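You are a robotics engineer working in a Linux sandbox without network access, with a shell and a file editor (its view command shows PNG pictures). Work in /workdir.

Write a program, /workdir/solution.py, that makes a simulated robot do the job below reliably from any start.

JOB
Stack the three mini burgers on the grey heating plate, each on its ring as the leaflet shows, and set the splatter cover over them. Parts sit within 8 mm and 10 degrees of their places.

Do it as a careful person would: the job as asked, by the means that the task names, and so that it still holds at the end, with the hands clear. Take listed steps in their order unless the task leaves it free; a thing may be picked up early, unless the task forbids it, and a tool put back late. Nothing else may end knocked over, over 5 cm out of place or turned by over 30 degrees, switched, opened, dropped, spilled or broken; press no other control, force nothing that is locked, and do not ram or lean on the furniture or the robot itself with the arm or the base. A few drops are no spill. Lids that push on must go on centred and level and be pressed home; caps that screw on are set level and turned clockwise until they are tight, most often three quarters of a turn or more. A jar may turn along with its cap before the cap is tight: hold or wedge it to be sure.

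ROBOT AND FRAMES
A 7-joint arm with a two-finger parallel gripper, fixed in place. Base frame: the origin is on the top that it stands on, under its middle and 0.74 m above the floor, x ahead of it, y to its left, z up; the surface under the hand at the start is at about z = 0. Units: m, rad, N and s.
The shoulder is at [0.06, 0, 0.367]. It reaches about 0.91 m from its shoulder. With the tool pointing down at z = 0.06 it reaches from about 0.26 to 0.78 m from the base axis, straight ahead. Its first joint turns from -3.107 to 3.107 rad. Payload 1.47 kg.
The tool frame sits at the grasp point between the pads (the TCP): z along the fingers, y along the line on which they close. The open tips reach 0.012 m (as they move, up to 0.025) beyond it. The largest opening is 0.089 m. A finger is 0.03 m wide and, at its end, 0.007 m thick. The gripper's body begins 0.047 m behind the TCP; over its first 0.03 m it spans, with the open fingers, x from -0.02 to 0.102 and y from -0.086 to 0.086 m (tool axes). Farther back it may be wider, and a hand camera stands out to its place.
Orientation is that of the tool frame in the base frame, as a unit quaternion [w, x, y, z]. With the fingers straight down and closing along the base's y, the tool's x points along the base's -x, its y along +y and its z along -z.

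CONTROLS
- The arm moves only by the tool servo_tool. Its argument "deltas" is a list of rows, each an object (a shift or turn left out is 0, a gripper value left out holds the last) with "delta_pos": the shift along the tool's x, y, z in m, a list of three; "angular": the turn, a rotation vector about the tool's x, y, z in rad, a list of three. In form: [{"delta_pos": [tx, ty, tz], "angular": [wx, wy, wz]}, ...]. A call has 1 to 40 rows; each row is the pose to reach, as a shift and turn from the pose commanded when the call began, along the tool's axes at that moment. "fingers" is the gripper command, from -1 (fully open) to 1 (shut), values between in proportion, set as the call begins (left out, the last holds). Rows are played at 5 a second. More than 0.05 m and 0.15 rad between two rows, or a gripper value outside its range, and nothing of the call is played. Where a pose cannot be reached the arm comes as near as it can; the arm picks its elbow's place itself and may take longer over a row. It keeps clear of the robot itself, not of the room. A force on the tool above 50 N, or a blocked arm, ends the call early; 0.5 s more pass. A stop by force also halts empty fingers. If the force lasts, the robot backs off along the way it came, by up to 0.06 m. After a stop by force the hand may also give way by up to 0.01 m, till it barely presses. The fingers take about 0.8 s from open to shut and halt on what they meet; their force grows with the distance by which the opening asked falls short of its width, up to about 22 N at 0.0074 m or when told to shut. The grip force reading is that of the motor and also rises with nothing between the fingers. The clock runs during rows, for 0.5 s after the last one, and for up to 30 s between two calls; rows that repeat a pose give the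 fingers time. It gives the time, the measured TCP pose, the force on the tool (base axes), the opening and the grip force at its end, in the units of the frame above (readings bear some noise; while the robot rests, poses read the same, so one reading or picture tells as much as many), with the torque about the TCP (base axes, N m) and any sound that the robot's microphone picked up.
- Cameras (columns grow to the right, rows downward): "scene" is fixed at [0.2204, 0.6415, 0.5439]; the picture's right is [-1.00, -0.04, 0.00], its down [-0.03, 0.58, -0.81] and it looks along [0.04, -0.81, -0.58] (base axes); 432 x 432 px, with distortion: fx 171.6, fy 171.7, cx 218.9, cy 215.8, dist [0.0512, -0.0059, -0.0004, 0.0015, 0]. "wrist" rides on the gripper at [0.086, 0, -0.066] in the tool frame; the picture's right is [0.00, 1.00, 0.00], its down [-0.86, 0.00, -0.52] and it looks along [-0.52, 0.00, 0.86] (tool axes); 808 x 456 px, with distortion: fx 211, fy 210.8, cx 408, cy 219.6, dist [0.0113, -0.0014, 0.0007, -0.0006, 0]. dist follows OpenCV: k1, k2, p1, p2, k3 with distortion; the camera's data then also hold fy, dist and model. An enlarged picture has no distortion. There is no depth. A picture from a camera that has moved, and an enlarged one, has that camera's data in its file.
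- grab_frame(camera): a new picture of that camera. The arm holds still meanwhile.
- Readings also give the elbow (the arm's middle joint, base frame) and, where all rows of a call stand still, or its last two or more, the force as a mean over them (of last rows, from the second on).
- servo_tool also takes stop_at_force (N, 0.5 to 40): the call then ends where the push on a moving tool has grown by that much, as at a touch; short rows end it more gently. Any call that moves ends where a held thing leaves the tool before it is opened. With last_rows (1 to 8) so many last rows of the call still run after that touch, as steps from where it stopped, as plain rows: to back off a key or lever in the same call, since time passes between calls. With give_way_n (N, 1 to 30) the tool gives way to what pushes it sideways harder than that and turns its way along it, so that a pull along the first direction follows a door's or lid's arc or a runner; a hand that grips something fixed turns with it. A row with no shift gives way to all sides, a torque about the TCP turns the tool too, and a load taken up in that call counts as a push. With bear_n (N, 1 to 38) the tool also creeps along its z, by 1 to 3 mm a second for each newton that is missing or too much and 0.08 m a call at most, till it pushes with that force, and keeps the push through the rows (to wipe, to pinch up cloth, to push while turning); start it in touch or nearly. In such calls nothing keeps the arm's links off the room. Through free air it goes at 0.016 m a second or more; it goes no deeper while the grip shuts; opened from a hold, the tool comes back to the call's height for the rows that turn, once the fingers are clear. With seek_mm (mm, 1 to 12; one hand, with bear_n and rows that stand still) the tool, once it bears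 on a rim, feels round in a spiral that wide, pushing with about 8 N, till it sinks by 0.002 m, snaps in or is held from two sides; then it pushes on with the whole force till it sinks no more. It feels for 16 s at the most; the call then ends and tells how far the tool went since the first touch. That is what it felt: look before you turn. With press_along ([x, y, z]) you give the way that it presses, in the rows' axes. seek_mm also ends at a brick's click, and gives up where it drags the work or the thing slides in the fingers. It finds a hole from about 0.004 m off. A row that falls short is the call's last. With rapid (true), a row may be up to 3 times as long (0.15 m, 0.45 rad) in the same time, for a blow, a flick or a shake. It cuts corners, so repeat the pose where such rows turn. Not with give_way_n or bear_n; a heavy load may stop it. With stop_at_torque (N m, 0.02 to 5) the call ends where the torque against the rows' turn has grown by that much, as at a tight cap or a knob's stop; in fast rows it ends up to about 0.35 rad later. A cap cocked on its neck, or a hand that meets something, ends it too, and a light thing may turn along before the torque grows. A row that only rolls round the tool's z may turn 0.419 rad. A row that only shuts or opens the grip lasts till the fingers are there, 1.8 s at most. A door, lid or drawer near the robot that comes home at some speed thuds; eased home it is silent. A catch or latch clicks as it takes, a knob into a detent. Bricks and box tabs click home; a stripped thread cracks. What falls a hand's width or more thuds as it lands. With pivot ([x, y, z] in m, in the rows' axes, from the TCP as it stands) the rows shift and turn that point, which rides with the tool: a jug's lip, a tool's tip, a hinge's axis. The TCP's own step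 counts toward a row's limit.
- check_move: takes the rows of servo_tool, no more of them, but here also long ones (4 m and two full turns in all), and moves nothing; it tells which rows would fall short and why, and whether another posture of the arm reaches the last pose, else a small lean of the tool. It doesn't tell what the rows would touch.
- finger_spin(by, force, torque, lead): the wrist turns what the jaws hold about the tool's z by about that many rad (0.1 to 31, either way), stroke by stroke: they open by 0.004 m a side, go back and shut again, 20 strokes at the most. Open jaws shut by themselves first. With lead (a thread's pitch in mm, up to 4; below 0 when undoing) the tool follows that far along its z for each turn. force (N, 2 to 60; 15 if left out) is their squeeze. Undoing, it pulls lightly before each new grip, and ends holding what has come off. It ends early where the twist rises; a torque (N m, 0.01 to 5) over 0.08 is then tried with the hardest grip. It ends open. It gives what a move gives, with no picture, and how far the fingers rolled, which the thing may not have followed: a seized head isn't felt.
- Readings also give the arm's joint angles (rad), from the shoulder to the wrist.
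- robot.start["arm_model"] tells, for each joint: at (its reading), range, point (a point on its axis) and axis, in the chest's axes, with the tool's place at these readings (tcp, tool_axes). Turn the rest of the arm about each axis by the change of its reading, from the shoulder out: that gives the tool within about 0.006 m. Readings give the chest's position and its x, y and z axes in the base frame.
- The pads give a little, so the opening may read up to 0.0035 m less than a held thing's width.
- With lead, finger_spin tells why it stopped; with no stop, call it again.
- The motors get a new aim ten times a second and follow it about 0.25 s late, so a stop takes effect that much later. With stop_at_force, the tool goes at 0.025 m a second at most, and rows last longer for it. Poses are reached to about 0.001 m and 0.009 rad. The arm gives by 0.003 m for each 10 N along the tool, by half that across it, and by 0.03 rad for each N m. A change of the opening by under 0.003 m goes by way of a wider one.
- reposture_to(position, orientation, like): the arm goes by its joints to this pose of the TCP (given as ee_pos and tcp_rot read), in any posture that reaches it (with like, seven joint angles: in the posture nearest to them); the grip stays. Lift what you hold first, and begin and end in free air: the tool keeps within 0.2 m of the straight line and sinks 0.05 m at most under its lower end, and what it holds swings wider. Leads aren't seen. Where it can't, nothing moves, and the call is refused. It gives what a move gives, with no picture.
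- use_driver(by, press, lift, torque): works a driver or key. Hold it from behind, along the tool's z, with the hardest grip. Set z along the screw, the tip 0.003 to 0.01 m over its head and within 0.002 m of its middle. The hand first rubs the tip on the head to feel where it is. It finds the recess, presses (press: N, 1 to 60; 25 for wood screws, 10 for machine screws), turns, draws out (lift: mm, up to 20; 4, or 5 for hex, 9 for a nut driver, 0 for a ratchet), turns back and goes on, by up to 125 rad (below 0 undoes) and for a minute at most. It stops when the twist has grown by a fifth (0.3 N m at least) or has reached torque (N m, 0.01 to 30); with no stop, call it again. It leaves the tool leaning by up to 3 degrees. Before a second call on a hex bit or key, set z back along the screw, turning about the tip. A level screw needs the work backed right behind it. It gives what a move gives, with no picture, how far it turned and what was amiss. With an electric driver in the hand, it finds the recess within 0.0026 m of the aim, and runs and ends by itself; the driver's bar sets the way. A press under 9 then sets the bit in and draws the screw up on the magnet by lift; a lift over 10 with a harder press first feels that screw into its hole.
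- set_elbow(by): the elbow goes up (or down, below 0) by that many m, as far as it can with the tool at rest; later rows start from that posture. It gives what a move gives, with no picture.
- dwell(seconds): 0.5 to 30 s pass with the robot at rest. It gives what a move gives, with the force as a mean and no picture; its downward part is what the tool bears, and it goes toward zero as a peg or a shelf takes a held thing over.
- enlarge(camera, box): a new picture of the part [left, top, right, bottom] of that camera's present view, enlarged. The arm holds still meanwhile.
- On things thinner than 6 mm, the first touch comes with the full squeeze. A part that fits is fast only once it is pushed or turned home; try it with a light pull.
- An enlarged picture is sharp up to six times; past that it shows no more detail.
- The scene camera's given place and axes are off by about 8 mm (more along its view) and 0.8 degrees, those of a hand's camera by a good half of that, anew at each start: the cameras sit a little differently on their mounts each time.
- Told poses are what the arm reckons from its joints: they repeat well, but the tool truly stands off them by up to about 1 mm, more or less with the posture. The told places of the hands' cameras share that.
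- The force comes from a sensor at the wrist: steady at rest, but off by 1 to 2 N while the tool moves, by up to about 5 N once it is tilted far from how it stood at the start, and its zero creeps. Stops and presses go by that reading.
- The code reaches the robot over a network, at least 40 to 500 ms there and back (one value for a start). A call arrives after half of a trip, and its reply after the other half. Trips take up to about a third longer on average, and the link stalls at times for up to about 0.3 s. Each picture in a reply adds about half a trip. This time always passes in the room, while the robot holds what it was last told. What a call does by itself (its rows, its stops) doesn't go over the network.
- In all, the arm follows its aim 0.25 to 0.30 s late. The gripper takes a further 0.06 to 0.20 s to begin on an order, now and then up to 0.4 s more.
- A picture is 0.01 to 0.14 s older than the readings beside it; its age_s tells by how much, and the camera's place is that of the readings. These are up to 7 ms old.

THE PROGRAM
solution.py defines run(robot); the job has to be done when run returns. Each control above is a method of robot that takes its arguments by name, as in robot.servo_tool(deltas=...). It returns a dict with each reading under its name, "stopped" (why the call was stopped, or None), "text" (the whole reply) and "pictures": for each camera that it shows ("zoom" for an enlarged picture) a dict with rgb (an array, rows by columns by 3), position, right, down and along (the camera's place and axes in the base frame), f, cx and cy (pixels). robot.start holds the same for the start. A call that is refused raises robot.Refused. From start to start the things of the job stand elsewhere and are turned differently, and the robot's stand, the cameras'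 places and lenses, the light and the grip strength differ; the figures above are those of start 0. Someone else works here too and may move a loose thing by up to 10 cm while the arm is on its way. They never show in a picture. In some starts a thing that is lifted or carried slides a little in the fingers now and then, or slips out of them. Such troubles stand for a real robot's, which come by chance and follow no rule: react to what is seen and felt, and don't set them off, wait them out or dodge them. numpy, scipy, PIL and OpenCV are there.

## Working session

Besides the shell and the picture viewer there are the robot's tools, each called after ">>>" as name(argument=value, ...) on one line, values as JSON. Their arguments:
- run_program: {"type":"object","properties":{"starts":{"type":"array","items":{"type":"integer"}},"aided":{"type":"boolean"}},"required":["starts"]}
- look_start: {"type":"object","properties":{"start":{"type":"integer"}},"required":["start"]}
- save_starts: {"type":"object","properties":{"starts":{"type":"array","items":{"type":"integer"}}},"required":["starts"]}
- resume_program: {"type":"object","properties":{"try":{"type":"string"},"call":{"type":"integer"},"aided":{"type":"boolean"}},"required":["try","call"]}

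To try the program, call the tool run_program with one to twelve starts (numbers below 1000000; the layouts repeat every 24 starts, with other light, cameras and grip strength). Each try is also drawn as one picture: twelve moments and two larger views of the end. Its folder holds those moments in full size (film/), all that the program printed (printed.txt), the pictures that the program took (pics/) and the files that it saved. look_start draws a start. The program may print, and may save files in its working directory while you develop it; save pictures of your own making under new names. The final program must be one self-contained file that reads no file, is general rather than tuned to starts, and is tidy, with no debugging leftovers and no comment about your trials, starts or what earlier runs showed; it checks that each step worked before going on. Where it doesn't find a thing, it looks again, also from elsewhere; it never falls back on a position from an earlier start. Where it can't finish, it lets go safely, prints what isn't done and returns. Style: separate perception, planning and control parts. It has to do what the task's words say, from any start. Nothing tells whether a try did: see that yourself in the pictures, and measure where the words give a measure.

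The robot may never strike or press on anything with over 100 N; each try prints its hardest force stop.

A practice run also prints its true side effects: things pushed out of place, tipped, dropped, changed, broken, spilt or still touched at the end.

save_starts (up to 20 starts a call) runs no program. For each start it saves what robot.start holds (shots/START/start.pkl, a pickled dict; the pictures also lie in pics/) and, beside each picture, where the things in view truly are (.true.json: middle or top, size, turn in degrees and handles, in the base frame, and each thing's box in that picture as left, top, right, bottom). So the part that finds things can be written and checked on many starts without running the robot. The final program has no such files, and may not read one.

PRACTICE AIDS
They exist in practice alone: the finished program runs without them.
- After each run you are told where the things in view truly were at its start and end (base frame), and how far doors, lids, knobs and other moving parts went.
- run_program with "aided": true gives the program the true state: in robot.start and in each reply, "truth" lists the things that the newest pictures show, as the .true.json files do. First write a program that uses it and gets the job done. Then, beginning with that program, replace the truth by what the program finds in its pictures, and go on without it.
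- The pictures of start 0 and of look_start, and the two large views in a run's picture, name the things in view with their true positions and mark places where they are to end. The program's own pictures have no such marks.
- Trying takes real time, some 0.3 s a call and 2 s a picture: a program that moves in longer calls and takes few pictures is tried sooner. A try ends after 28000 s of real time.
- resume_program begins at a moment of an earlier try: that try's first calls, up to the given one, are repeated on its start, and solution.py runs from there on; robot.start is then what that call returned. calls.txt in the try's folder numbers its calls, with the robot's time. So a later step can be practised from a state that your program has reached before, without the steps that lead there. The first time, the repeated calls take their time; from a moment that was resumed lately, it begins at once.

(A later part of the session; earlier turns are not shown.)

```bash
cd /workdir && cat src/a_head.py src/b_job.py src/c_view.py
```

```text
"""Stacks three mini burgers on the heating plate and sets the splatter cover over them.

The file has five parts: the job's data, perception, planning, control and the
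job's steps. Poses are 4 x 4 matrices in the base frame. A thing's own frame
has its origin in the middle of its underside and z up. Units: m, rad, N.
"""
import itertools
from collections import Counter
from contextlib import suppress
from dataclasses import dataclass
from functools import cached_property, lru_cache

import cv2
import numpy as np
from scipy.optimize import least_squares
from scipy.spatial.transform import Rotation


class Trouble(Exception):
    """A step did not work."""


class Lost(Trouble):
    """A thing has got away, but should lie near where it was last known."""


class Refusal(Trouble):
    """The robot did not take an order."""


class Bump(Trouble):
    """The arm has run into something."""


# =============================================================================
# Geometry
# =============================================================================

def make_pose(position=(0, 0, 0), turn=(0, 0, 0)):
    """The pose with this position and rotation vector."""
    pose = np.eye(4)
    pose[:3, :3] = cv2.Rodrigues(np.array(turn, float))[0]
    pose[:3, 3] = position
    return pose


def level_pose(x, y, z, yaw=0.0):
    return make_pose((x, y, z), (0, 0, yaw))


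def shifted(pose, shift):
    """The pose moved by a shift along the base's axes."""
    return make_pose(shift) @ pose


def turned(pose, yaw):
    """The pose turned about its own z."""
    return pose @ level_pose(0, 0, 0, yaw)


def inverse(pose):
    result = np.eye(4)
    result[:3, :3] = pose[:3, :3].T
    result[:3, 3] = -pose[:3, :3].T @ pose[:3, 3]
    return result


def transform(pose, points):
    return np.asarray(points, float) @ pose[:3, :3].T + pose[:3, 3]


def unit(vectors):
    return vectors / np.linalg.norm(vectors, axis=-1, keepdims=True)


def turn_of(rotation):
    return Rotation.from_matrix(rotation[:3, :3]).as_rotvec()


def yaw_of(pose):
    return float(np.arctan2(pose[1, 0], pose[0, 0]))


def tilt_of(pose):
    return float(np.arccos(np.clip(pose[2, 2], -1, 1)))


def wrap(angle, period=2 * np.pi):
    return (angle + period / 2) % period - period / 2


def ground_distance(first, second):
    """The horizontal distance between two poses."""
    return float(np.linalg.norm(first[:2, 3] - second[:2, 3]))


def difference(first, second):
    """The distance and the angle between two poses."""
    change = inverse(first) @ second
    return float(np.linalg.norm(change[:3, 3])), float(np.linalg.norm(turn_of(change)))


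def between(first, second, part):
    """The pose that lies this part of the way from one pose to another."""
    change = inverse(first) @ second
    return first @ make_pose(change[:3, 3] * part, turn_of(change) * part)


def circle(radius, z=0.0, count=48):
    angles = np.arange(count) * 2 * np.pi / count
    return np.c_[radius * np.cos(angles), radius * np.sin(angles), np.full(count, z)]


def lathe(*profile):
    """Points on the solid of revolution with this (radius, z) profile."""
    return np.vstack([circle(radius, z) for radius, z in profile])


def rectangle(length, width, z, step=0.01):
    """Points along the sides of a level rectangle."""
    xs = np.linspace(-length / 2, length / 2, int(length / step) + 2)
    ys = np.linspace(-width / 2, width / 2, int(width / step) + 2)
    return np.vstack([lattice(xs, ys[[0, -1]], [z]), lattice(xs[[0, -1]], ys[1:-1], [z])])


def rounded_rectangle(length, width, corner, z):
    arcs = circle(corner, z, 24)
    return arcs + np.sign(arcs + 1e-9) * (length / 2 - corner, width / 2 - corner, 0)


def plan_distance(points, length, width, corner=0.0):
    """Signed distances of (x, y) points from a rectangle with rounded corners."""
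    over = np.abs(points) - (length / 2 - corner, width / 2 - corner)
    return np.linalg.norm(np.maximum(over, 0), axis=-1) + np.minimum(over.max(-1), 0) - corner


def block(length, width, height):
    return np.vstack([rectangle(length, width, 0.0), rectangle(length, width, height)])


def lattice(xs, ys, zs):
    return np.stack(np.meshgrid(xs, ys, zs, indexing="ij"), -1).reshape(-1, 3)


# =============================================================================
# The job's things
# =============================================================================

@dataclass(frozen=True, eq=False)
class Kind:
    """A sort of thing, as the camera sees it and as the hand meets it."""
    name: str
    width: float
    height: float
    boxes: tuple              # its body: (x, y, z, length, width, height, corner radius) each
    colour: str = None        # what shows inside its outline
    outline: np.ndarray = None
    akin: tuple = ()          # other colours that it takes on, as in a highlight
    berth: float = 0.003      # how far the hand keeps from its sides
    squeeze: float = 0.004    # by how much the opening asked falls short of its width
    square: bool = False

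    @cached_property
    def round(self):
        _, _, _, length, _, _, corner = self.boxes[0]
        return length <= 2 * corner

    @cached_property
    def extent(self):
        """The radius of a circle about its origin that holds it, with its berth."""
        return self.berth + max(np.hypot(abs(x) + length / 2, abs(y) + width / 2)
                                for x, y, _, length, width, _, _ in self.boxes)


@dataclass(eq=False)
class Thing:
    kind: Kind
    pose: np.ndarray

    def distance(self, points):
        """Signed distances of points from the body, which its berth makes wider."""
        local = transform(inverse(self.pose), points)
        result = np.full(local.shape[:-1], np.inf)
        for x, y, z, length, width, height, corner in self.kind.boxes:
            aside = plan_distance(local[..., :2] - (x, y), length, width, corner) - self.kind.berth
            above = np.abs(local[..., 2] - z - height / 2) - height / 2
            outside = np.hypot(np.maximum(aside, 0), np.maximum(above, 0))
            result = np.minimum(result, outside + np.minimum(np.maximum(aside, above), 0))
        return result

    def heights(self, points):
        """The height of its top under each point, 0 where a point lies beside it."""
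        local = transform(inverse(self.pose), points)[..., :2]
        return np.max([np.where(plan_distance(local - (x, y), length, width, corner) < 0,
                                self.pose[2, 3] + z + height, 0.0)
                       for x, y, z, length, width, height, corner in self.kind.boxes], axis=0)


def round_part(name, colour, height, *profile, **more):
    radius = max(radius for radius, _ in profile)
    box = (0, 0, 0, 2 * radius, 2 * radius, height, radius)
    return Kind(name, 2 * radius, height, (box,), colour, lathe(*profile), **more)


# The squeezes would come to about 5 N on a hard thing, so they cannot dent a soft one.
# The outline of a bun base is that of its pale cut face.
BASE = round_part("bun base", "crumb", 0.016, (0.0277, 0.016))
TOP = round_part("bun top", "crust", 0.024, (0.027, 0), (0.028, 0.003), (0.0275, 0.008),
                 (0.025, 0.013), (0.021, 0.0175), (0.015, 0.0212), (0.007, 0.0235),
                 akin=("breading", "batter", "wood"))
PATTY = round_part("patty", "beef", 0.012, (0.027, 0), (0.028, 0.006), (0.027, 0.012))
CHICKEN = round_part("chicken fillet", "breading", 0.015,
                     (0.0265, 0), (0.0275, 0.0075), (0.0265, 0.015), akin=("crust",))
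ONION = round_part("onion ring", "batter", 0.012, (0.022, 0), (0.0255, 0.002), (0.027, 0.006),
                   (0.0255, 0.010), (0.022, 0.012), squeeze=0.003)
TOMATO = round_part("tomato slice", "tomato", 0.009, (0.0265, 0), (0.0265, 0.009),
                    akin=("red", "beef"))
CHEDDAR = Kind("cheddar square", 0.05, 0.004, ((0, 0, 0, 0.05, 0.05, 0.004, 0),), "cheese",
               block(0.05, 0.05, 0.004), akin=("batter", "crust", "wood", "crumb"),
               squeeze=0.0037, square=True)

# The leaflet's burgers from the bottom up, for the rings with one, two and three dots.
RECIPES = ((BASE, PATTY, CHEDDAR, TOMATO, TOP),
           (BASE, PATTY, CHEDDAR, PATTY, TOP),
           (BASE, CHICKEN, ONION, CHEDDAR, TOP))
PARTS = (BASE, TOP, PATTY, CHICKEN, ONION, TOMATO, CHEDDAR)

RING_PLACES = (-0.086, 0.0, 0.086)
RING_RADIUS = 0.030
PLATE_FLOOR = 0.006
DOT_PITCH, DOT_SIDE = 0.0111, 0.056
PLATE = Kind("heating plate", 0.124, 0.013,
             ((0, 0, 0, 0.3, 0.124, PLATE_FLOOR, 0),
              (0, 0.056, 0, 0.3, 0.012, 0.013, 0), (0, -0.056, 0, 0.3, 0.012, 0.013, 0),
              (0.1445, 0, 0, 0.011, 0.124, 0.013, 0), (-0.1445, 0, 0, 0.011, 0.124, 0.013, 0)),
             "grey", block(0.3, 0.124, 0.013), berth=0.002)

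KNOB_FOOT = 0.080
TO_KNOB = make_pose((0, 0, KNOB_FOOT))
KNOB = round_part("knob", "red", 0.022, (0.012, 0), (0.012, 0.019), (0.0105, 0.0215),
                  akin=("tomato", "beef"))
COVER = Kind("splatter cover", KNOB.width, KNOB_FOOT + KNOB.height,
             ((0, 0, 0, 0.272, 0.094, KNOB_FOOT, 0.014),
              (0, 0, KNOB_FOOT, KNOB.width, KNOB.width, KNOB.height, KNOB.width / 2)),
             "veiled table",
             np.vstack([rounded_rectangle(0.272, 0.094, 0.014, 0.0),
                        rounded_rectangle(0.272, 0.094, 0.014, 0.072),
                        rounded_rectangle(0.256, 0.078, 0.006, KNOB_FOOT)]),
             akin=("table", "grey", "white", "wood", "beef", "black"), berth=0.005)

BUN_BOARD = Kind("bun board", 0.19, 0.01, ((0, 0, 0, 0.27, 0.19, 0.01, 0),), "wood",
                 block(0.27, 0.19, 0.01), berth=0.002)
RAIL_PLACE = 0.086
FILLING_BOARD = Kind("filling board", 0.26, 0.01,
                     ((0, 0, 0, 0.27, 0.26, 0.01, 0), (0, RAIL_PLACE, 0.01, 0.26, 0.026, 0.008, 0)),
                     "white", block(0.27, 0.26, 0.01), berth=0.002)

# The leaflet stands like a tent. Its frame lies in the middle of its front foot, y to the back.
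LEAFLET = Kind("leaflet", 0.42, 0.265,
               tuple((0, 0.096 + 0.277 * z, z, 0.42, 0.193 - 0.555 * z, 0.034, 0)
                     for z in np.arange(8) * 0.034),
               outline=np.vstack([lattice((-0.215, 0.215), (-0.004, 0.193), [0]),
                                  lattice((-0.215, 0.215), [0.147], [0.27])]), berth=0.008)
PAGE = Kind("leaflet's page", LEAFLET.width, LEAFLET.height, LEAFLET.boxes, "white",
            transform(make_pose((0, 0.0735, 0.1325), (1.0643, 0, 0)), rectangle(0.42, 0.303, 0)),
            akin=("crumb", "grey", "wood"))

# The robot's stand: its foot, its slab, the mast and the arm's own column, in the base frame.
STAND = Kind("stand", 0.35, 0.1,
             ((0, 0, 0, 0.22, 0.22, 0.07, 0.11), (-0.039, 0.043, 0.069, 0.354, 0.346, 0.033, 0),
              (-0.08, 0.15, 0.1, 0.07, 0.07, 0.9, 0.035), (0.06, 0, 0.1, 0.13, 0.13, 0.32, 0.065)),
             outline=np.vstack([lattice((-0.2, 0.138), (-0.13, 0.216), (0.069, 0.1)),
                                circle(0.11)]))

# The hand: how far the fingertips reach beyond the TCP at each opening.
WIDEST_OPENING = 0.089
TIP_REACH = ((0.0, 0.0245), (0.0215, 0.025), (0.0355, 0.0242), (0.0488, 0.0228), (0.0581, 0.0212),
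             (0.0707, 0.0181), (0.0799, 0.0154), (WIDEST_OPENING, 0.0122))
FINGER_WIDTH = 0.03
PALM = -0.047
# The gripper's body, the box on its back and the camera, as slices (z, least x, most x, width).
HAND_SLICES = ((-0.043, -0.022, 0.036, 0.112), (-0.058, -0.025, 0.036, 0.112),
               (-0.075, -0.028, 0.037, 0.112), (-0.10, -0.032, 0.038, 0.108),
               (-0.15, -0.04, 0.04, 0.10),
               (-0.083, -0.062, -0.036, 0.036), (-0.105, -0.062, -0.036, 0.036),
               (-0.128, -0.062, -0.036, 0.036),
               (-0.061, 0.088, 0.108, 0.046), (-0.078, 0.066, 0.118, 0.046),
               (-0.097, 0.066, 0.12, 0.046))


def tip_reach(opening):
    return float(np.interp(opening, *zip(*TIP_REACH)))


def finger_sections(opening):
    """A finger from tip to root as (z, inner y, outer y) in the tool frame."""
    tip, inner = tip_reach(opening), opening / 2
    return ((tip, inner, inner + 0.007), (tip - 0.012, inner, inner + 0.014),
            (tip - 0.034, inner, inner + 0.019), (PALM, 0.015, inner + 0.04),
            (PALM - 0.02, 0.015, inner + 0.049))


# =============================================================================
# Perception: colours and views
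# =============================================================================

# A tone is (log red/green, log green/blue, log green), each less that of the table's green.
# A colour has one or more shades. A shade has a weight, a mean tone, three spreads and three
# drifts: of the first hue with the brightness, and of the second with brightness and first hue.
SHADES = (
    ("table", 1.65, 0.003, -0.012, -0.01, 0.013, 0.025, 0.15, -0.01, -0.09, -0.33),
    ("table", 0.35, 0.021, 0.063, -0.41, 0.016, 0.033, 0.22, -0.03, -0.16, 0.19),
    ("veiled table", 1.00, 0.035, -0.076, -0.13, 0.018, 0.028, 0.11, -0.03, -0.06, -0.54),
    ("grey", 1.50, 0.099, -0.182, -0.48, 0.015, 0.025, 0.23, -0.02, -0.06, 0.09),
    ("white", 1.32, 0.131, -0.118, 0.32, 0.012, 0.022, 0.13, -0.02, -0.05, 0.03),
    ("white", 0.18, 0.151, -0.071, -0.02, 0.015, 0.028, 0.20, -0.05, -0.06, 0.79),
    ("wood", 0.64, 0.298, 0.042, -0.03, 0.024, 0.033, 0.17, -0.05, 0.01, 1.39),
    ("wood", 0.86, 0.348, 0.169, -0.17, 0.022, 0.038, 0.20, -0.08, -0.05, 1.44),
    ("crumb", 0.47, 0.189, 0.064, 0.39, 0.015, 0.021, 0.10, -0.04, -0.02, 0.29),
    ("crumb", 0.50, 0.219, 0.093, 0.15, 0.013, 0.024, 0.15, -0.03, -0.08, 0.37),
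    ("crumb", 0.05, 0.267, 0.240, -0.58, 0.021, 0.037, 0.24, -0.11, -0.09, 0.95),
    ("crust", 0.23, 0.445, 0.227, -0.14, 0.034, 0.055, 0.16, -0.13, -0.05, 1.73),
    ("crust", 0.34, 0.494, 0.403, -0.31, 0.035, 0.056, 0.16, -0.10, -0.07, 1.33),
    ("crust", 0.24, 0.428, 0.448, -0.39, 0.046, 0.048, 0.21, -0.08, -0.15, 0.55),
    ("crust", 0.19, 0.366, 0.477, -0.61, 0.051, 0.055, 0.28, -0.05, -0.17, 0.87),
    ("breading", 0.67, 0.537, 0.535, -0.18, 0.021, 0.047, 0.13, -0.05, -0.12, 1.31),
    ("breading", 0.33, 0.579, 0.723, -0.78, 0.041, 0.104, 0.26, -0.07, -0.15, 2.09),
    ("beef", 0.38, 0.303, -0.074, -0.48, 0.038, 0.030, 0.18, -0.16, -0.07, 0.52),
    ("beef", 0.56, 0.417, 0.092, -0.86, 0.037, 0.041, 0.22, -0.06, -0.11, 0.78),
    ("beef", 0.06, 0.313, 0.186, -1.24, 0.081, 0.063, 0.46, -0.23, -0.18, 0.14),
    ("batter", 0.68, 0.299, 0.423, 0.07, 0.017, 0.042, 0.15, -0.03, -0.10, 1.65),
    ("batter", 0.32, 0.316, 0.518, -0.18, 0.022, 0.054, 0.18, -0.04, -0.14, 2.04),
    ("cheese", 0.67, 0.413, 1.190, 0.03, 0.017, 0.106, 0.13, -0.02, 0.08, 2.75),
    ("cheese", 0.33, 0.400, 0.805, -0.07, 0.030, 0.131, 0.22, -0.08, -0.13, 5.17),
    ("tomato", 0.08, 0.660, -0.065, -0.26, 0.084, 0.033, 0.41, -0.53, -0.01, 0.32),
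    ("tomato", 0.61, 0.965, 0.245, -0.59, 0.068, 0.066, 0.16, -0.28, -0.11, 0.91),
    ("tomato", 0.23, 1.042, 0.220, -0.79, 0.112, 0.081, 0.20, -0.49, 0.08, 0.36),
    ("tomato", 0.08, 1.166, 0.236, -1.38, 0.171, 0.079, 0.25, -0.23, -0.18, 0.22),
    ("red", 0.10, 0.756, 0.039, -0.83, 0.110, 0.039, 0.38, -0.72, -0.16, 0.04),
    ("red", 0.90, 1.055, 0.027, -0.99, 0.070, 0.041, 0.22, -0.25, -0.24, 0.06),
    ("black", 1.00, 0.145, -0.006, -1.41, 0.036, 0.052, 0.28, -0.04, -0.05, -0.11),
)
SHADE_DATA = np.array([row[1:] for row in SHADES], np.float32)
COLOURS = list(dict.fromkeys(row[0] for row in SHADES))
SHADE_COLOURS = np.array([[row[0] == colour for colour in COLOURS] for row in SHADES], np.float32)


def raw_tones(rgb):
    red, green, blue = np.moveaxis(np.log(rgb + 4), -1, 0)
    return np.stack([red - green, green - blue, green], -1)


def colour_shares(tones):
    """How likely each of the COLOURS is for each tone."""
    weight, mean, spread, drift = np.split(SHADE_DATA.T, [1, 4, 7])
    first, second, light = (tones[..., axis, None] - mean[axis] for axis in range(3))
    distance = ((light / spread[2]) ** 2 + ((first - drift[0] * light) / spread[0]) ** 2
                + ((second - drift[1] * light - drift[2] * first) / spread[1]) ** 2)
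    odds = ((1 + distance / 6) ** -4.5 * (weight[0] / spread.prod(0))) @ SHADE_COLOURS
    return odds / (odds.sum(-1, keepdims=True) + 0.02)


def share_of(shares, *colours):
    return shares[..., [COLOURS.index(colour) for colour in colours]].sum(-1)


class Camera:
    """What is learnt about the hand camera: its true mount and its picture of the table's green."""

    def __init__(self):
        self.mount, self.calibrated = np.eye(4), False
        self.table_tone = np.zeros(3, np.float32)

    def balance(self, views):
        tones = raw_tones(np.vstack([view.rgb[::4, ::4].reshape(-1, 3) for view in views]))
        green = (tones[:, 0] - 0.45 * tones[:, 1] < -0.085) & (tones[:, 2] > 3.7)
        if green.sum() < 500:
            raise Trouble("the table does not show in the pictures")
        self.table_tone = np.median(tones[green], axis=0)


class View:
    """One picture of the hand camera, undistorted, with the hand's state at that moment."""

    def __init__(self, camera, picture, tool, opening):
        self.camera, self.tool, self.opening = camera, tool, opening
        self.focus = np.array([picture["f"], picture.get("fy", picture["f"])])
        self.middle = np.array([picture["cx"], picture["cy"]]) - 0.5
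        axes = np.c_[picture["right"], picture["down"], picture["along"]]
        self.told = make_pose(picture["position"], turn_of(axes))
        lens = np.r_[np.c_[np.diag(self.focus), self.middle], [(0, 0, 1)]]
        distortion = np.array(picture.get("dist", [0.0] * 5), float)
        rgb = np.asarray(picture["rgb"], np.float32)
        self.rgb = cv2.GaussianBlur(cv2.undistort(rgb, lens, distortion), (0, 0), 0.7)
        self.frame = cv2.undistort(np.ones_like(rgb[..., 0]), lens, distortion)

    @property
    def pose(self):
        return self.told @ self.camera.mount

    def project(self, points):
        """The pixels of points and their depths. What lies behind the camera lands far outside."""
        local = transform(inverse(self.pose), points)
        depth = np.maximum(local[..., 2], 1e-3)
        return local[..., :2] / depth[..., None] * self.focus + self.middle, depth

    def colours_at(self, pixels):
        return sample(self.rgb, pixels)

    def tones_of(self, colours):
        return raw_tones(colours) - self.camera.table_tone

    def shares_of(self, colours):
        return colour_shares(self.tones_of(colours))

    def shows(self, pixels, fingers=True, screens=()):
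        """Which pixels lie in the picture and are hidden neither by the hand nor by the screens."""
        hidden = [transform(self.tool, lattice((0.0, 0.034), (-0.055, 0.055), (PALM, PALM - 0.02)))]
        if fingers:
            hidden += [transform(self.tool, piece) for piece in finger_pieces(self.opening)]
        mask = self.frame.copy()
        for points in hidden + list(screens):
            corners = np.clip(self.project(points)[0], -1e4, 1e4).astype(np.int32)
            cv2.fillConvexPoly(mask, cv2.convexHull(corners), 0)
        return sample(cv2.erode(mask, np.ones((7, 7)), borderValue=0), pixels) > 0.99


def sample(image, pixels):
    """The image's values at these pixels, which come as a table of rows."""
    return cv2.remap(image, np.clip(pixels, -9, 9999).astype(np.float32), None, cv2.INTER_LINEAR)


def finger_pieces(opening):
    """The corners of the fingers' convex pieces in the tool frame."""
    sections = finger_sections(opening)
    return [np.vstack([lattice((-0.016, 0.016), (side * inner, side * outer), [z])
                       for z, inner, outer in pair])
            for side in (-1, 1) for pair in zip(sections, sections[1:])]
```

```bash
cd /workdir && cat src/d_fit.py src/e_search.py
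```

```text
# =============================================================================
# Perception: fitting outlines
# =============================================================================

STRIDE = 0.5        # pixels between the samples on a search line
FINGER_SHADOW = 0.007
TONE_STEPS = (0.04, 0.06, 0.15)


@dataclass
class Edges:
    """Points on a model, and where a view shows them along their search lines."""
    view: View
    points: np.ndarray
    pixels: np.ndarray
    normals: np.ndarray
    noise: np.ndarray
    sought: int

    def errors(self, pose):
        seen = self.view.project(transform(pose, self.points))[0]
        return ((seen - self.pixels) * self.normals).sum(1) / self.noise


@dataclass
class Fit:
    pose: np.ndarray
    support: float      # the share of the outline in sight that lies on a fitting edge
    sight: float        # the share of the outline that is in sight
    cost: float


def silhouette(view, kind, pose, count):
    """Evenly spread points on the outline that a view has of a thing, and their outward normals."""
    pixels, depth = view.project(transform(pose, kind.outline))
    ahead = np.flatnonzero(depth > 0.02)
    if len(ahead) < 4:
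        return np.empty((0, 3)), np.empty((0, 2))
    loop = ahead[cv2.convexHull(pixels[ahead].astype(np.float32), returnPoints=False).ravel()]
    corners = kind.outline[np.r_[loop, loop[0]]]
    sides = np.diff(pixels[np.r_[loop, loop[0]]], axis=0)
    ends = np.r_[0, np.cumsum(np.linalg.norm(np.diff(corners, axis=0), axis=1))]
    along = (np.arange(count) + 0.5) / count * ends[-1]
    points = np.stack([np.interp(along, ends, axis) for axis in corners.T], -1)
    sides = sides[np.searchsorted(ends, along) - 1]
    return points, sides[:, ::-1] * (1, -1) / np.linalg.norm(sides, axis=1)[:, None]


def line_colours(view, pixels, normals, offsets):
    """The colours along the search lines, each the mean of three lines side by side."""
    lines = pixels[:, None] + offsets[:, None] * normals[:, None]
    across = (normals[:, ::-1] * (1, -1))[:, None]
    return sum(view.colours_at(lines + step * across) for step in (-1, 0, 1)) / 3


def common_shift(scores, offsets, normals, reach):
    """How far each line's edge lies out under the one shift of the picture that scores best."""
    steps = np.linspace(-reach, reach, 21)
    shifts = lattice(steps, steps, [0])[:, :2]
    outs = shifts[np.linalg.norm(shifts, axis=1) <= reach] @ normals.T
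    columns = np.rint((outs - offsets[0]) / STRIDE).astype(int)
    return outs[scores[np.arange(len(normals)), columns].sum(1).argmax()]


def in_sight(view, kind, points, screens):
    """Which points on a thing's outline a view shows well."""
    if not len(points):
        return np.zeros(0, bool)
    x, y, z = np.abs(transform(inverse(view.tool), points)).T
    gripped = max(y.max(), z.max()) < kind.width / 2 + 0.02 and view.opening < kind.width + 0.004
    clear = view.shows(view.project(points)[0][None], not gripped, screens)[0]
    if gripped:     # The fingers darken what lies next to them.
        clear &= (y < view.opening / 2 - FINGER_SHADOW) | (x > 0.023)
    return clear


def find_edges(view, kind, pose, reach, count, screens):
    """Searches across a thing's expected outline for where its colours end."""
    points, normals = silhouette(view, kind, pose, count)
    clear = in_sight(view, kind, transform(pose, points), screens)
    points, normals = points[clear], normals[clear]
    pixels, depth = view.project(transform(pose, points))
    if len(points) < 6:
        return Edges(view, points[:0], pixels[:0], normals[:0], depth[:0], 0)
    scale = view.focus[0] / np.median(depth)
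    reach, band = max(2.0, reach * scale), int(max(2.5, 0.003 * scale) / STRIDE)
    half = int(reach / STRIDE) + band + 3
    offsets = np.arange(-half, half + 1) * STRIDE
    colours = line_colours(view, pixels, normals, offsets)
    tones = view.tones_of(colours)
    shares, aside = cv2.blur(colour_shares(tones), (band, 1)), band // 2 + 2
    inside, outside = (np.roll(share_of(shares, kind.colour), way, 1) for way in (aside, -aside))
    possible = inside + 0.75 * np.roll(share_of(shares, *kind.akin), aside, 1)
    contrast = np.linalg.norm((np.roll(tones, 2, 1) - np.roll(tones, -2, 1)) / TONE_STEPS, axis=2)
    scores = np.clip(inside - outside + possible * contrast / (contrast + 2), 0, None)
    scores[:, np.abs(offsets) > reach] = 0
    expected = common_shift(scores, offsets, normals, reach)
    best = (scores / (1 + ((offsets - expected[:, None]) / (0.6 * reach)) ** 2)).argmax(1)
    found = offsets[best]
    change = np.linalg.norm(np.gradient(colours, axis=1), axis=2)
    for _ in range(3):
        weights = (change * np.exp(-((offsets - found[:, None]) / 2.0) ** 2)) ** 2 + 1e-9
        found = weights @ offsets / weights.sum(1)
    good = scores[np.arange(len(best)), best] > 0.4
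    noise = 0.3 + 0.0003 * view.focus[0] / depth
    return Edges(view, points[good], (pixels + found[:, None] * normals)[good], normals[good],
                 noise[good], len(points))


def soften(errors):
    """Residuals that give far outliers little say, and a row of like edges less than its count."""
    return 0.5 * np.arcsinh(errors)


def fit_outline(views, kind, guess, spread, reach=0.008, screens=()):
    """The pose near a guess at which a thing's outline fits the views best.

    spread tells how far the guess may be off, along and about its own axes. The cover swings
    about its knob.
    """
    count = 64 if kind in PARTS or kind is KNOB else 160
    spread, step = np.array(spread) * (1, 1, 1, 1, 1, not kind.round), np.zeros(6)
    pivot = TO_KNOB if kind is COVER else np.eye(4)

    def pose_at(step):
        return guess @ pivot @ make_pose(*np.split(step * spread, 2)) @ inverse(pivot)

    def errors(step):
        pose = pose_at(step)
        return np.concatenate([each.errors(pose) for each in edges])

    for narrowing in (1, 0.6, 0.3):
        pose, narrowed = pose_at(step), max(0.002, reach * narrowing)
        edges = [find_edges(view, kind, pose, narrowed, count, screens) for view in views]
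        step = least_squares(lambda step: np.r_[soften(errors(step)), step], step,
                             method="lm", xtol=1e-3, ftol=1e-3).x
    left = errors(step)
    sought = max(1, sum(each.sought for each in edges))
    misfit = np.minimum(left ** 2, 6).sum() + 6 * (sought - len(left))
    return Fit(pose_at(step), float((np.abs(left) < 2).sum() / sought), sought / count / len(views),
               float(misfit / sought * 20 + step @ step))


def find_rings(view, plate, reach):
    """Searches across the plate's rings for their pale lines."""
    unit = np.tile(circle(1.0), (len(RING_PLACES), 1))
    points = unit * RING_RADIUS + np.repeat(RING_PLACES, len(unit) // 3)[:, None] * (1, 0, 0)
    points[:, 2] = PLATE_FLOOR
    pixels = view.project(transform(plate, points))[0]
    outward = view.project(transform(plate, points + reach * unit))[0] - pixels
    tangents = view.project(transform(plate, points + 1e-4 * np.cross(unit, (0, 0, 1))))[0] - pixels
    normals = tangents[:, ::-1] * (1, -1) / (np.linalg.norm(tangents, axis=1)[:, None] + 1e-9)
    offsets = np.linspace(-1, 1, 41)
    colours = view.colours_at(pixels[:, None] + offsets[:, None] * outward[:, None])
    light = colours.mean(2)
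    ground, peak = np.maximum(light[:, 0], light[:, -1]), light.max(1)
    weights = np.clip(light - (ground + peak)[:, None] / 2, 1e-9, None)
    found = pixels + (weights @ offsets / weights.sum(1))[:, None] * outward
    on_plate = share_of(view.shares_of(colours[:, [0, -1]]), PLATE.colour).min(1) > 0.3
    clear = view.shows(pixels[None])[0]
    good = clear & on_plate & (peak > 1.25 * ground)
    return Edges(view, points[good], found[good], normals[good], np.full(good.sum(), 0.25),
                 int(clear.sum()))


def fit_plate(views, guess, calibrate):
    """The plate's pose from its rings and outline; with calibrate, also the camera's true mount."""
    camera = views[0].camera
    spread = np.array([0.02, 0.02, 0.1] + ([0.005] * 3 + [0.008] * 3 if calibrate else []))
    step = np.zeros(len(spread))

    def apply(step):
        x, y, yaw, *mount = step * spread
        if calibrate:
            camera.mount = make_pose(mount[:3], mount[3:])
        return guess @ level_pose(x, y, 0, yaw)

    def residuals(step):
        pose = apply(step)
        return np.concatenate([soften(each.errors(pose)) for each in rings]
                              + [0.4 * soften(each.errors(pose)) for each in outlines] + [step])

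    for reach in (0.02, 0.012, 0.008, 0.005, 0.004, 0.003):
        pose = apply(step)
        rings = [find_rings(view, pose, reach) for view in views if reach < 0.01]
        outlines = [find_edges(view, PLATE, pose, reach, 160, ()) for view in views]
        step = least_squares(residuals, step, method="lm", xtol=1e-4, ftol=1e-4).x
    pose = apply(step)
    left = np.concatenate([each.errors(pose) for each in outlines])
    sought = max(1, sum(each.sought for each in outlines))
    return Fit(pose, float((np.abs(left) < 3).sum() / sought), sought / 160 / len(views), 0.0)


def read_dots(views, plate):
    """The plate's pose with x running from the ring with one dot to the ring with three."""
    def lightness(end, side):
        dots = lattice(end * RING_PLACES[-1] + np.array([-DOT_PITCH, DOT_PITCH]),
                       [side * DOT_SIDE], [PLATE.height])
        values = []
        for view in views:
            pixels = view.project(transform(plate, dots))[0][None]
            tones = view.tones_of(view.colours_at(pixels))[view.shows(pixels)]
            values += list(share_of(colour_shares(tones), "white") * (tones[:, 2] > -0.4))
        return np.mean(values) if values else 0.0

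    ahead, behind = (max(lightness(end, side) for side in (-1, 1)) for end in (1, -1))
    if abs(ahead - behind) < 0.25:
        raise Trouble("the plate's dots cannot be read")
    return plate if ahead > behind else turned(plate, np.pi)


# =============================================================================
# Perception: finding things
# =============================================================================

CELL = 0.004
CELLS = np.stack(np.meshgrid(np.arange(-0.3, 1.0, CELL), np.arange(-0.96, 0.96, CELL), [0.0],
                             indexing="ij"), -1)[:, :, 0]
FLAT = (0.01, 0.01, 0.0003, 0.002, 0.002, 0.1)      # the spread of a thing that stands level


class Chart:
    """The shades on a level plane, as the views show them together."""

    def __init__(self, views, z, screens=()):
        points = CELLS + (0, 0, z)
        total = np.zeros(points.shape[:2] + (len(COLOURS),), np.float32)
        weight = np.full(points.shape[:2], 1e-3, np.float32)
        for view in views:
            pixels = view.project(points)[0]
            shown = view.shows(pixels, screens=screens)
            rays = view.pose[:3, 3] - points[shown]
            trust = (rays[:, 2] / np.linalg.norm(rays, axis=1)) ** 4 / (rays ** 2).sum(1)
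            total[shown] += view.shares_of(view.colours_at(pixels)[shown]) * trust[:, None]
            weight[shown] += trust
        self.shares = total / weight[..., None]

    def share(self, *colours):
        return share_of(self.shares, *colours)

    def table(self):
        """The cells on the table: those within the hull of its green."""
        green = cv2.erode((self.share("table") > 0.5).astype(np.uint8), np.ones((7, 7)))
        cells = np.zeros_like(green)
        if green.any():
            cv2.fillConvexPoly(cells, cv2.convexHull(cv2.findNonZero(green)), 1)
        return cells > 0


def stencil(size, yaw=0.0):
    """The (x, y) of a square of cells about a middle, in axes turned by yaw."""
    steps = np.arange(-int(size / CELL), int(size / CELL) + 1) * CELL
    grid = lattice(steps, steps, [0]).reshape(len(steps), len(steps), 3)
    return transform(level_pose(0, 0, 0, -yaw), grid)[..., :2]


def response(shares, inner, outer):
    """For each cell, by how much the shares under the inner stencil exceed the outer one's."""
    kernel = inner / inner.sum() - outer / outer.sum()
    return cv2.filter2D(shares.astype(np.float32), -1, kernel.astype(np.float32),
                        borderType=cv2.BORDER_CONSTANT)


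def best_match(shares, allowed, yaws, pattern):
    """The pose and the score of the best match of a pattern, which makes stencils for a yaw."""
    best = (-1.0, None)
    for yaw in yaws:
        scores = np.where(allowed, response(shares, *pattern(yaw)), -1)
        cell = np.unravel_index(scores.argmax(), scores.shape)
        if scores[cell] > best[0]:
            best = (scores[cell], level_pose(*CELLS[cell], yaw))
    return best[::-1]


def find_slab(chart, kind, allowed):
    """The rough pose of a flat rectangular thing, or None."""
    def pattern(yaw):
        distance = plan_distance(stencil(0.21, yaw), *kind.boxes[0][3:5])
        return distance < 0, (distance > 0.004) & (distance < 0.024)

    pose, score = best_match(chart.share(kind.colour) * allowed, allowed,
                             np.radians(np.arange(0, 180, 3)), pattern)
    return pose if score > 0.3 else None


def find_leaflet(chart, allowed):
    """The rough pose of the leaflet, from the straight foot at which the table's green ends."""
    def pattern(yaw):
        x, y = np.moveaxis(stencil(0.26, yaw), -1, 0)
        paper = (np.abs(x) < LEAFLET.width / 2) & (y > 0) & (y < 0.05)
        return paper, ~paper & (np.abs(x) < LEAFLET.width / 2 + 0.04) & (y > -0.025) & (y < 0.05)

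    paper = chart.share("white", "crumb", "grey") * allowed
    pose, score = best_match(paper, allowed, np.radians(np.arange(-180, 1, 3)), pattern)
    return pose if score > 0.2 else None


def find_cover(views, allowed, screens):
    """The rough pose of the clear cover: its red knob, then the turn of the veil about it."""
    distance = np.linalg.norm(stencil(0.04), axis=-1)
    spot = distance < 0.012, (distance > 0.026) & (distance < 0.036)
    red = Chart(views, KNOB_FOOT + 0.015, screens).share(KNOB.colour)
    knob, score = best_match(red, allowed, [0], lambda _: spot)
    if score < 0.3:
        return None
    knob = fit_outline(views, KNOB, shifted(knob, (0, 0, KNOB_FOOT)), FLAT, screens=screens).pose

    def pattern(yaw):
        distance = plan_distance(stencil(0.18, yaw), *COVER.boxes[0][3:5])
        return distance < 0, (distance > 0.004) & (distance < 0.03)

    at_knob = np.abs(CELLS - knob[:3, 3])[..., :2].max(-1) <= CELL / 2
    veil = Chart(views, KNOB_FOOT / 2, screens).share(COVER.colour)
    match, _ = best_match(veil, at_knob, np.radians(np.arange(0, 180, 2)), pattern)
    return level_pose(*knob[:2, 3], 0, yaw_of(match))


def find_parts(chart, allowed):
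    """Where the chart shows parts, best first, as (score, kind, rough pose)."""
    distance = np.linalg.norm(stencil(0.05), axis=-1)
    around = (distance > 0.036) & (distance < 0.046)
    peaks = []
    for kind in PARTS:
        inner = (distance < 0.024) & (distance > (0.014 if kind is ONION else -1))
        scores = np.where(allowed, response(chart.share(kind.colour), inner, around), 0)
        tops = (scores > 0.2) & (scores == cv2.dilate(scores, np.ones((9, 9))))
        peaks += [(float(scores[tuple(cell)]), kind, level_pose(*CELLS[tuple(cell)]))
                  for cell in np.argwhere(tops)]
    found = []
    for peak in sorted(peaks, key=lambda peak: -peak[0]):
        if all(ground_distance(peak[2], other[2]) > 0.035 for other in found):
            found.append(peak)
    return found
```

```bash
cd /workdir && cat src/f_scene.py src/h_control.py
```

```text
# =============================================================================
# Perception: the scene
# =============================================================================

ROUGH = (0.01, 0.01, 0.006, 0.12, 0.12, 0.3)        # spreads of a part's pose, as for FLAT
LEANING = (0.004, 0.004, 0.0007, 0.035, 0.035, 0.1)
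ANYWHERE = (0.01, 0.01, 0.02, 0.3, 0.3, 0.3)
IN_HAND = (0.003, 0.0007, 0.0015, 0.03, 0.08, 0.03)
AT_KNOB = (0.001, 0.001, 0.0005, 0.002, 0.002, 0.1)  # spreads of the cover's pose
HANGING = (0.002, 0.002, 0.003, 0.03, 0.015, 0.1)
FOUND = 0.45                                        # the least support of a fit that counts
MOST_OFFSET = 0.006                                 # of a part in a burger, from its ring's middle
WALL_GAPS = (0.12, 0.01, 0.12)                      # beyond the table's one end, back and other end


class Scene:
    """What is known of the things on the table."""

    def __init__(self):
        self.stand = Thing(STAND, np.eye(4))
        self.plate = self.cover = self.leaflet = self.table = None
        self.walls = np.empty((0, 3))
        self.boards, self.loose = [], []
        self.stacks = [[] for _ in RECIPES]

    def things(self, but=None):
        known = [self.stand, self.plate, self.cover, self.leaflet, *self.boards, *self.loose,
                 *(part for stack in self.stacks for part in stack)]
        return [thing for thing in known if thing is not None and thing is not but]

    def screens(self):
        """The corners of the tall things that hide others."""
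        return [transform(thing.pose, thing.kind.outline)
                for thing in (self.stand, self.leaflet) if thing is not None]

    def clearance(self, points, but=None, radii=0.0):
        """How near these points, or balls round them, come to the table, a wall or a thing."""
        walls = self.walls[:, :2] @ points[:, :2].T + self.walls[:, 2:]
        least = np.min(np.vstack([points[:, 2], walls]) - radii)
        for thing in self.things(but):
            near = np.linalg.norm(points[:, :2] - thing.pose[:2, 3], axis=1) - radii
            if near.min() < thing.kind.extent + min(least, 0.03):
                least = min(least, np.min(thing.distance(points) - radii))
        return float(least)

    def ground(self, points, but=None):
        """The height of whatever lies under these points."""
        return np.max([thing.heights(points) for thing in self.things(but)
                       if thing not in (self.stand, self.leaflet)], axis=0)

    def next_place(self, ring):
        """The pose for the next part on a ring."""
        height = PLATE_FLOOR + sum(part.kind.height for part in self.stacks[ring])
        return self.plate.pose @ make_pose((RING_PLACES[ring], 0, height))

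    def knows(self, part):
        """Whether a part that was sighted is one of those already known."""
        known = self.loose + [each for stack in self.stacks for each in stack
                              if each.kind is part.kind and each.pose[2, 3] > part.pose[2, 3] - 0.008]
        return any(ground_distance(part.pose, other.pose) < 0.03 for other in known)

    def lies_on_plate(self, part):
        foot = transform(part.pose, circle(part.kind.width / 2 + 0.004))
        return bool(self.plate.heights(foot).any())

    def move_plate(self, pose):
        """Takes note of a new pose of the plate, with the burgers on it."""
        change = pose @ inverse(self.plate.pose)
        for thing in [self.plate] + [part for stack in self.stacks for part in stack]:
            thing.pose = change @ thing.pose


def open_table(scene, chart):
    """The cells of the table that are not under the robot's stand."""
    return chart.table() & (scene.stand.distance(CELLS) > 0)


def walls_round(table):
    """The walls that may stand behind the table and near its ends, as (a, b, c) of ax + by + c."""
    corners = cv2.boxPoints(cv2.minAreaRect(CELLS[table][:, :2].astype(np.float32)))
    inward = unit(corners.mean(0) - (corners + np.roll(corners, 1, axis=0)) / 2)
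    edges = np.c_[inward, -(inward * corners).sum(1)]
    walls = np.roll(edges, -edges[:, 2].argmin(), axis=0)[1:]
    walls[:, 2] += WALL_GAPS
    return walls


def sight_plate(scene, views):
    """The plate's rough pose."""
    chart = Chart(views, PLATE_FLOOR, scene.screens())
    pose = find_slab(chart, PLATE, open_table(scene, chart))
    if pose is None:
        raise Trouble("the heating plate is not in sight")
    return pose


def read_furniture(scene, views):
    """Finds the table, the boards, the leaflet and the cover."""
    scene.leaflet = None
    chart = Chart(views, 0.006, scene.screens())
    scene.table, scene.boards = open_table(scene, chart), []
    for kind in (BUN_BOARD, FILLING_BOARD):
        pose = find_slab(chart, kind, scene.table)
        if pose is None:
            raise Trouble(f"the {kind.name} is not in sight")
        if kind is FILLING_BOARD:
            pose = turn_to_rail(chart, pose, scene)
        pose = fit_outline(views, kind, pose, FLAT, 0.012, scene.screens()).pose
        scene.boards.append(Thing(kind, level_pose(*pose[:2, 3], 0, yaw_of(pose))))
    bare = scene.table & np.all([thing.distance(CELLS) > 0.01
                                 for thing in [scene.plate] + scene.boards], axis=0)
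    pose = find_leaflet(Chart(views, 0.0, scene.screens()), bare)
    if pose is None:
        raise Trouble("the leaflet is not in sight")
    pose = fit_outline(views, PAGE, pose, FLAT, 0.012, scene.screens()).pose
    scene.leaflet, scene.walls = Thing(LEAFLET, pose), walls_round(scene.table)


def turn_to_rail(chart, pose, scene):
    """The filling board's pose, turned by quarters till its rail lies under the cheddar."""
    cheese = CELLS[(chart.share(CHEDDAR.colour) > 0.5) & scene.table]

    def on_rail(pose):
        local = transform(inverse(pose), cheese)[:, :2] - (0, RAIL_PLACE)
        return (plan_distance(local, 0.26, CHEDDAR.width) < 0).sum()

    return max((turned(pose, quarter * np.pi / 2) for quarter in range(4)), key=on_rail)


def read_cover(scene, views):
    pose = find_cover(views, scene.table, scene.screens())
    if pose is None:
        raise Trouble("the splatter cover is not in sight")
    scene.cover = Thing(COVER, pose)


def sight_parts(scene, views, z=0.018):
    """The parts that these views show, but for those in the burgers, best first."""
    parts = []
    for score, kind, pose in find_parts(Chart(views, z, scene.screens()), scene.table):
        stacked = any(stack[-1].kind is kind and ground_distance(stack[-1].pose, pose) < 0.045
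                      for stack in scene.stacks if stack)
        if score > 0.3 and not stacked:
            parts.append(Thing(kind, shifted(pose, (0, 0, z - kind.height * 0.7))))
    return parts


def read_parts(scene, views):
    """Lists the loose parts. Tells whether all that the burgers still need are among them."""
    wanted = Counter(kind for recipe, stack in zip(RECIPES, scene.stacks)
                     for kind in recipe[len(stack):])
    scene.loose = []
    # Gloss may hide a part's colour in most views, so each view is searched by itself as well.
    searches = [(views, z) for z in (0.018, 0.045, 0.075)] + [([view], 0.012) for view in views]
    for searched, z in searches:
        for part in sight_parts(scene, searched, z) if +wanted else ():
            if wanted[part.kind] > 0 and not scene.knows(part) \
                    and refit(scene, part, best_views(scene, views, part)) and not scene.knows(part):
                wanted[part.kind] -= 1
                scene.loose.append(part)
    return not +wanted


def follow_parts(scene, view):
    """Takes note of loose parts that a view shows at a new place."""
    for seen in sight_parts(scene, [view]):
        alike = sorted((part for part in scene.loose if part.kind is seen.kind),
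                       key=lambda part: ground_distance(part.pose, seen.pose))
        if not alike or ground_distance(seen.pose, view.tool) > 0.25 \
                or ground_distance(alike[0].pose, seen.pose) < 0.008:
            continue
        if not refit(scene, seen, [view], but=alike[0], least=0.65):
            continue
        for part in alike:
            distance = ground_distance(part.pose, seen.pose)
            if distance < 0.02 or distance < 0.2 and is_gone(scene, part, view):
                part.pose = seen.pose
                break


def is_gone(scene, part, view):
    """Whether a view shows a part's place without the part's colours."""
    points = transform(part.pose, circle(0.019, part.kind.height * 0.8))
    pixels = view.project(points)[0][None]
    shown = view.shows(pixels, screens=scene.screens())
    shares = view.shares_of(view.colours_at(pixels))
    return shown.mean() > 0.3 and share_of(shares, part.kind.colour)[shown].mean() < 0.3


def has_moved(scene, goal, view, load):
    """Whether a view past a load shows that the burger or the plate under a goal has moved."""
    if not scene.plate.heights(goal[None, :3, 3])[0]:
        return False
    below, place, limit, screens = scene.plate, scene.plate.pose, 0.012, scene.screens()
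    if load.thing.kind is not COVER:
        screens.append(transform(view.tool @ load.pose, body_points(load.thing.kind)))
        for stack in filter(None, scene.stacks):
            if ground_distance(stack[-1].pose, goal) < 0.02:
                below, place, limit = stack[-1], goal, MOST_OFFSET
    fit = fit_outline([view], below.kind, below.pose, FLAT, 0.008, screens)
    shift, turn = ground_distance(fit.pose, place), difference(fit.pose, below.pose)[1]
    return fit.sight > 0.3 and (fit.support < 0.3 or shift > limit or turn > 0.15)


def best_views(scene, views, thing, count=3):
    """The views that show a thing whole and from nearest above."""
    def quality(view):
        rim = view.project(transform(thing.pose, circle(0.03, 0.01)))[0]
        ray = view.pose[:3, 3] - thing.pose[:3, 3]
        return view.shows(rim[None], screens=scene.screens()).mean() ** 4 * ray[2] / (ray @ ray)

    return sorted(views, key=quality, reverse=True)[:count]


def rest_poses(scene, part, pose, but):
    """The ways in which a part near this pose can rest on what lies under it."""
    radius = part.kind.width / 2
    foot = np.vstack([circle(radius), circle(radius * 0.7, 0, 32), circle(radius * 0.3, 0, 12)])
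    steps = np.linspace(-0.5, 0.5, 41)
    slopes = lattice(steps, steps, [0])
    shifts = np.vstack([np.zeros(3), circle(0.003, count=6), circle(0.006, count=8)])
    middle = transform(pose, (0, 0, part.kind.height / 2))
    rests = []
    for heights in scene.ground(middle + shifts[:, None] + foot, but):
        levels = (heights - slopes @ foot.T).max(1)
        best = (levels + 0.002 * np.linalg.norm(slopes, axis=1)).argmin()
        if all(abs(levels[best] - z) > 0.002 or np.linalg.norm(slopes[best] - slope) > 0.08
               for z, slope in rests):
            rests.append((levels[best], slopes[best]))
    poses = []
    for z, slope in rests:
        tilt = make_pose(turn=np.cross(slope, (0, 0, 1)))
        foot_middle = middle - tilt[:3, 2] * part.kind.height / 2
        poses.append(shifted(turned(tilt, yaw_of(pose)), (*foot_middle[:2], z)))
    return poses


def refit(scene, part, views, but=None, least=FOUND):
    """Corrects a part's pose by up to about a centimetre. Tells whether the part is there."""
    def fit(guess, spread, reach):
        return fit_outline(views, part.kind, guess, spread, reach, scene.screens())

    turns = np.radians((0, 30, 60) if part.kind.square else (0,))
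    rough = min((fit(turned(part.pose, turn), ROUGH, 0.012) for turn in turns),
                key=lambda each: each.cost)
    best = min((fit(pose, LEANING if tilt_of(pose) > 0.01 else FLAT, 0.005)
                for pose in rest_poses(scene, part, rough.pose, but or part)),
               key=lambda each: each.cost)
    if len(views) > 1 and best.support < 0.7:
        free = fit(rough.pose, ANYWHERE, 0.008)
        if free.support > max(0.7, best.support + 0.2):
            best = free
    if best.support < least or best.sight < 0.2:
        return False
    part.pose = best.pose
    return True


def fit_turned(views, kind, guess, spread, screens=()):
    """The best fit of a thing that may be turned some degrees from a guess."""
    return min((fit_outline(views, kind, turned(guess, turn), spread, 0.008, screens)
                for turn in ((0,) if kind.round else (0, -0.07, 0.07))), key=lambda fit: fit.cost)


def locate_held(view, kind, in_hand):
    """The pose of a held thing in the tool frame, corrected if the view shows it well."""
    # The spreads are meant along the tool's axes, so a part's frame is turned to match them.
    if kind is not COVER:
        turn = yaw_of(inverse(in_hand))
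        in_hand = turned(in_hand, turn - wrap(turn, np.pi / 2) * kind.square)
    fit = fit_turned([view], kind, view.tool @ in_hand, HANGING if kind is COVER else IN_HAND)
    return inverse(view.tool) @ fit.pose if fit.support > FOUND else in_hand


def locate_cover(scene, views, guess):
    """The standing cover's pose, or None. Its knob tells its place, its outline its turn."""
    knob = fit_outline(views, KNOB, guess @ TO_KNOB, FLAT, 0.008, scene.screens())
    if knob.support < FOUND:
        return None
    fit = fit_turned(views, COVER, knob.pose @ inverse(TO_KNOB), AT_KNOB, scene.screens())
    return fit.pose if fit.support > 0.3 else None


# =============================================================================
# Control
# =============================================================================

TOUCH_FORCE = 3.5
EASING = 0.0018         # the way back that takes the push of a touch off
HOLDING_FORCE = 0.45    # empty fingers read less, even the softest part more


class Arm:
    """The robot's controls in terms of poses, with its latest readings."""

    def __init__(self, robot):
        self.robot, self.reading = robot, robot.start
        self.camera = Camera()

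    @property
    def tool(self):
        w, x, y, z = self.reading["tcp_rot"]
        return make_pose(self.reading["ee_pos"], Rotation.from_quat([x, y, z, w]).as_rotvec())

    @property
    def joints(self):
        return np.array(self.reading["joint angles"])

    @property
    def opening(self):
        return self.reading["width"]

    def call(self, control, **arguments):
        try:
            reply = getattr(self.robot, control)(**arguments)
        except self.robot.Refused as refusal:
            raise Refusal(f"{control} was refused: {refusal}") from None
        if "ee_pos" in reply:
            self.reading = reply
            if self.stopped_by("passed its limit") or self.stopped_by("blocked"):
                raise Bump("the arm has run into something")
        return reply

    def look(self):
        picture = self.call("grab_frame", camera="wrist")["pictures"]["wrist"]
        return View(self.camera, picture, self.tool, self.opening)

    def is_at(self, pose, tolerance=0.003):
        shift, turn = difference(self.tool, pose)
        return shift < tolerance and turn < 10 * tolerance

    def follow(self, goal, parts, **extras):
        """Moves the tool along a straight line, in rows that end at these parts of the way."""
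        change = inverse(self.tool) @ goal
        rows = [{"delta_pos": (change[:3, 3] * part).tolist(),
                 "angular": (turn_of(change) * part).tolist()} for part in parts]
        self.call("servo_tool", deltas=rows, **extras)

    def slide(self, goal):
        """Moves the tool straight through free air. Tells whether it got there."""
        shift, turn = difference(self.tool, goal)
        count = int(min(39, max(shift / 0.025, turn / 0.1))) + 1
        self.follow(goal, np.arange(1, count + 1) / count)
        return self.is_at(goal)

    def feel_to(self, goal):
        """Moves straight and slowly till a touch, and eases off. Tells how far it stayed short."""
        start = self.tool
        way = max(difference(start, goal)[0], 0.001)
        left = np.r_[np.arange(0.0, 0.004, 0.001), 0.004, 0.006, np.arange(0.009, 0.12, 0.004)]
        self.follow(goal, 1 - left[left < way][::-1] / way, stop_at_force=TOUCH_FORCE)
        short = difference(self.tool, goal)[0]
        if not self.reading["stopped"] and short < 0.002:
            return 0.0
        if not self.load_stirred():
            self.slide(shifted(self.tool, (start - goal)[:3, 3] / way * EASING))
        return short

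    def swing(self, tool, joints):
        """Moves by the joints to a pose. Tells whether the arm took the order."""
        x, y, z, w = Rotation.from_matrix(tool[:3, :3]).as_quat().tolist()
        try:
            self.call("reposture_to", position=tool[:3, 3].tolist(), orientation=[w, x, y, z],
                      like=joints.tolist())
        except Refusal:
            return False
        return True

    def set_fingers(self, opening):
        command = np.clip(1 - 2 * opening / WIDEST_OPENING, -1, 1)
        self.call("servo_tool", deltas=[{}], fingers=float(command))

    def squeeze(self, opening):
        """Shuts the fingers on a thing and waits till they have come to rest."""
        self.set_fingers(opening)
        for _ in range(5):
            before = self.opening
            self.call("dwell", seconds=0.5)
            if abs(self.opening - before) < 0.0007 and self.opening < opening + 0.014:
                return

    def holds(self):
        """Whether the fingers press on something. A weak reading is taken again, as it is noisy."""
        for _ in range(5):
            if self.reading["grip_force"] > HOLDING_FORCE:
                return True
            self.call("dwell", seconds=0.5)
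        return False

    def stopped_by(self, words):
        return words in (self.reading["stopped"] or "")

    def load_stirred(self):
        """Whether the last move ended early because a held thing seemed to leave the fingers."""
        return self.stopped_by("left the tool")
```

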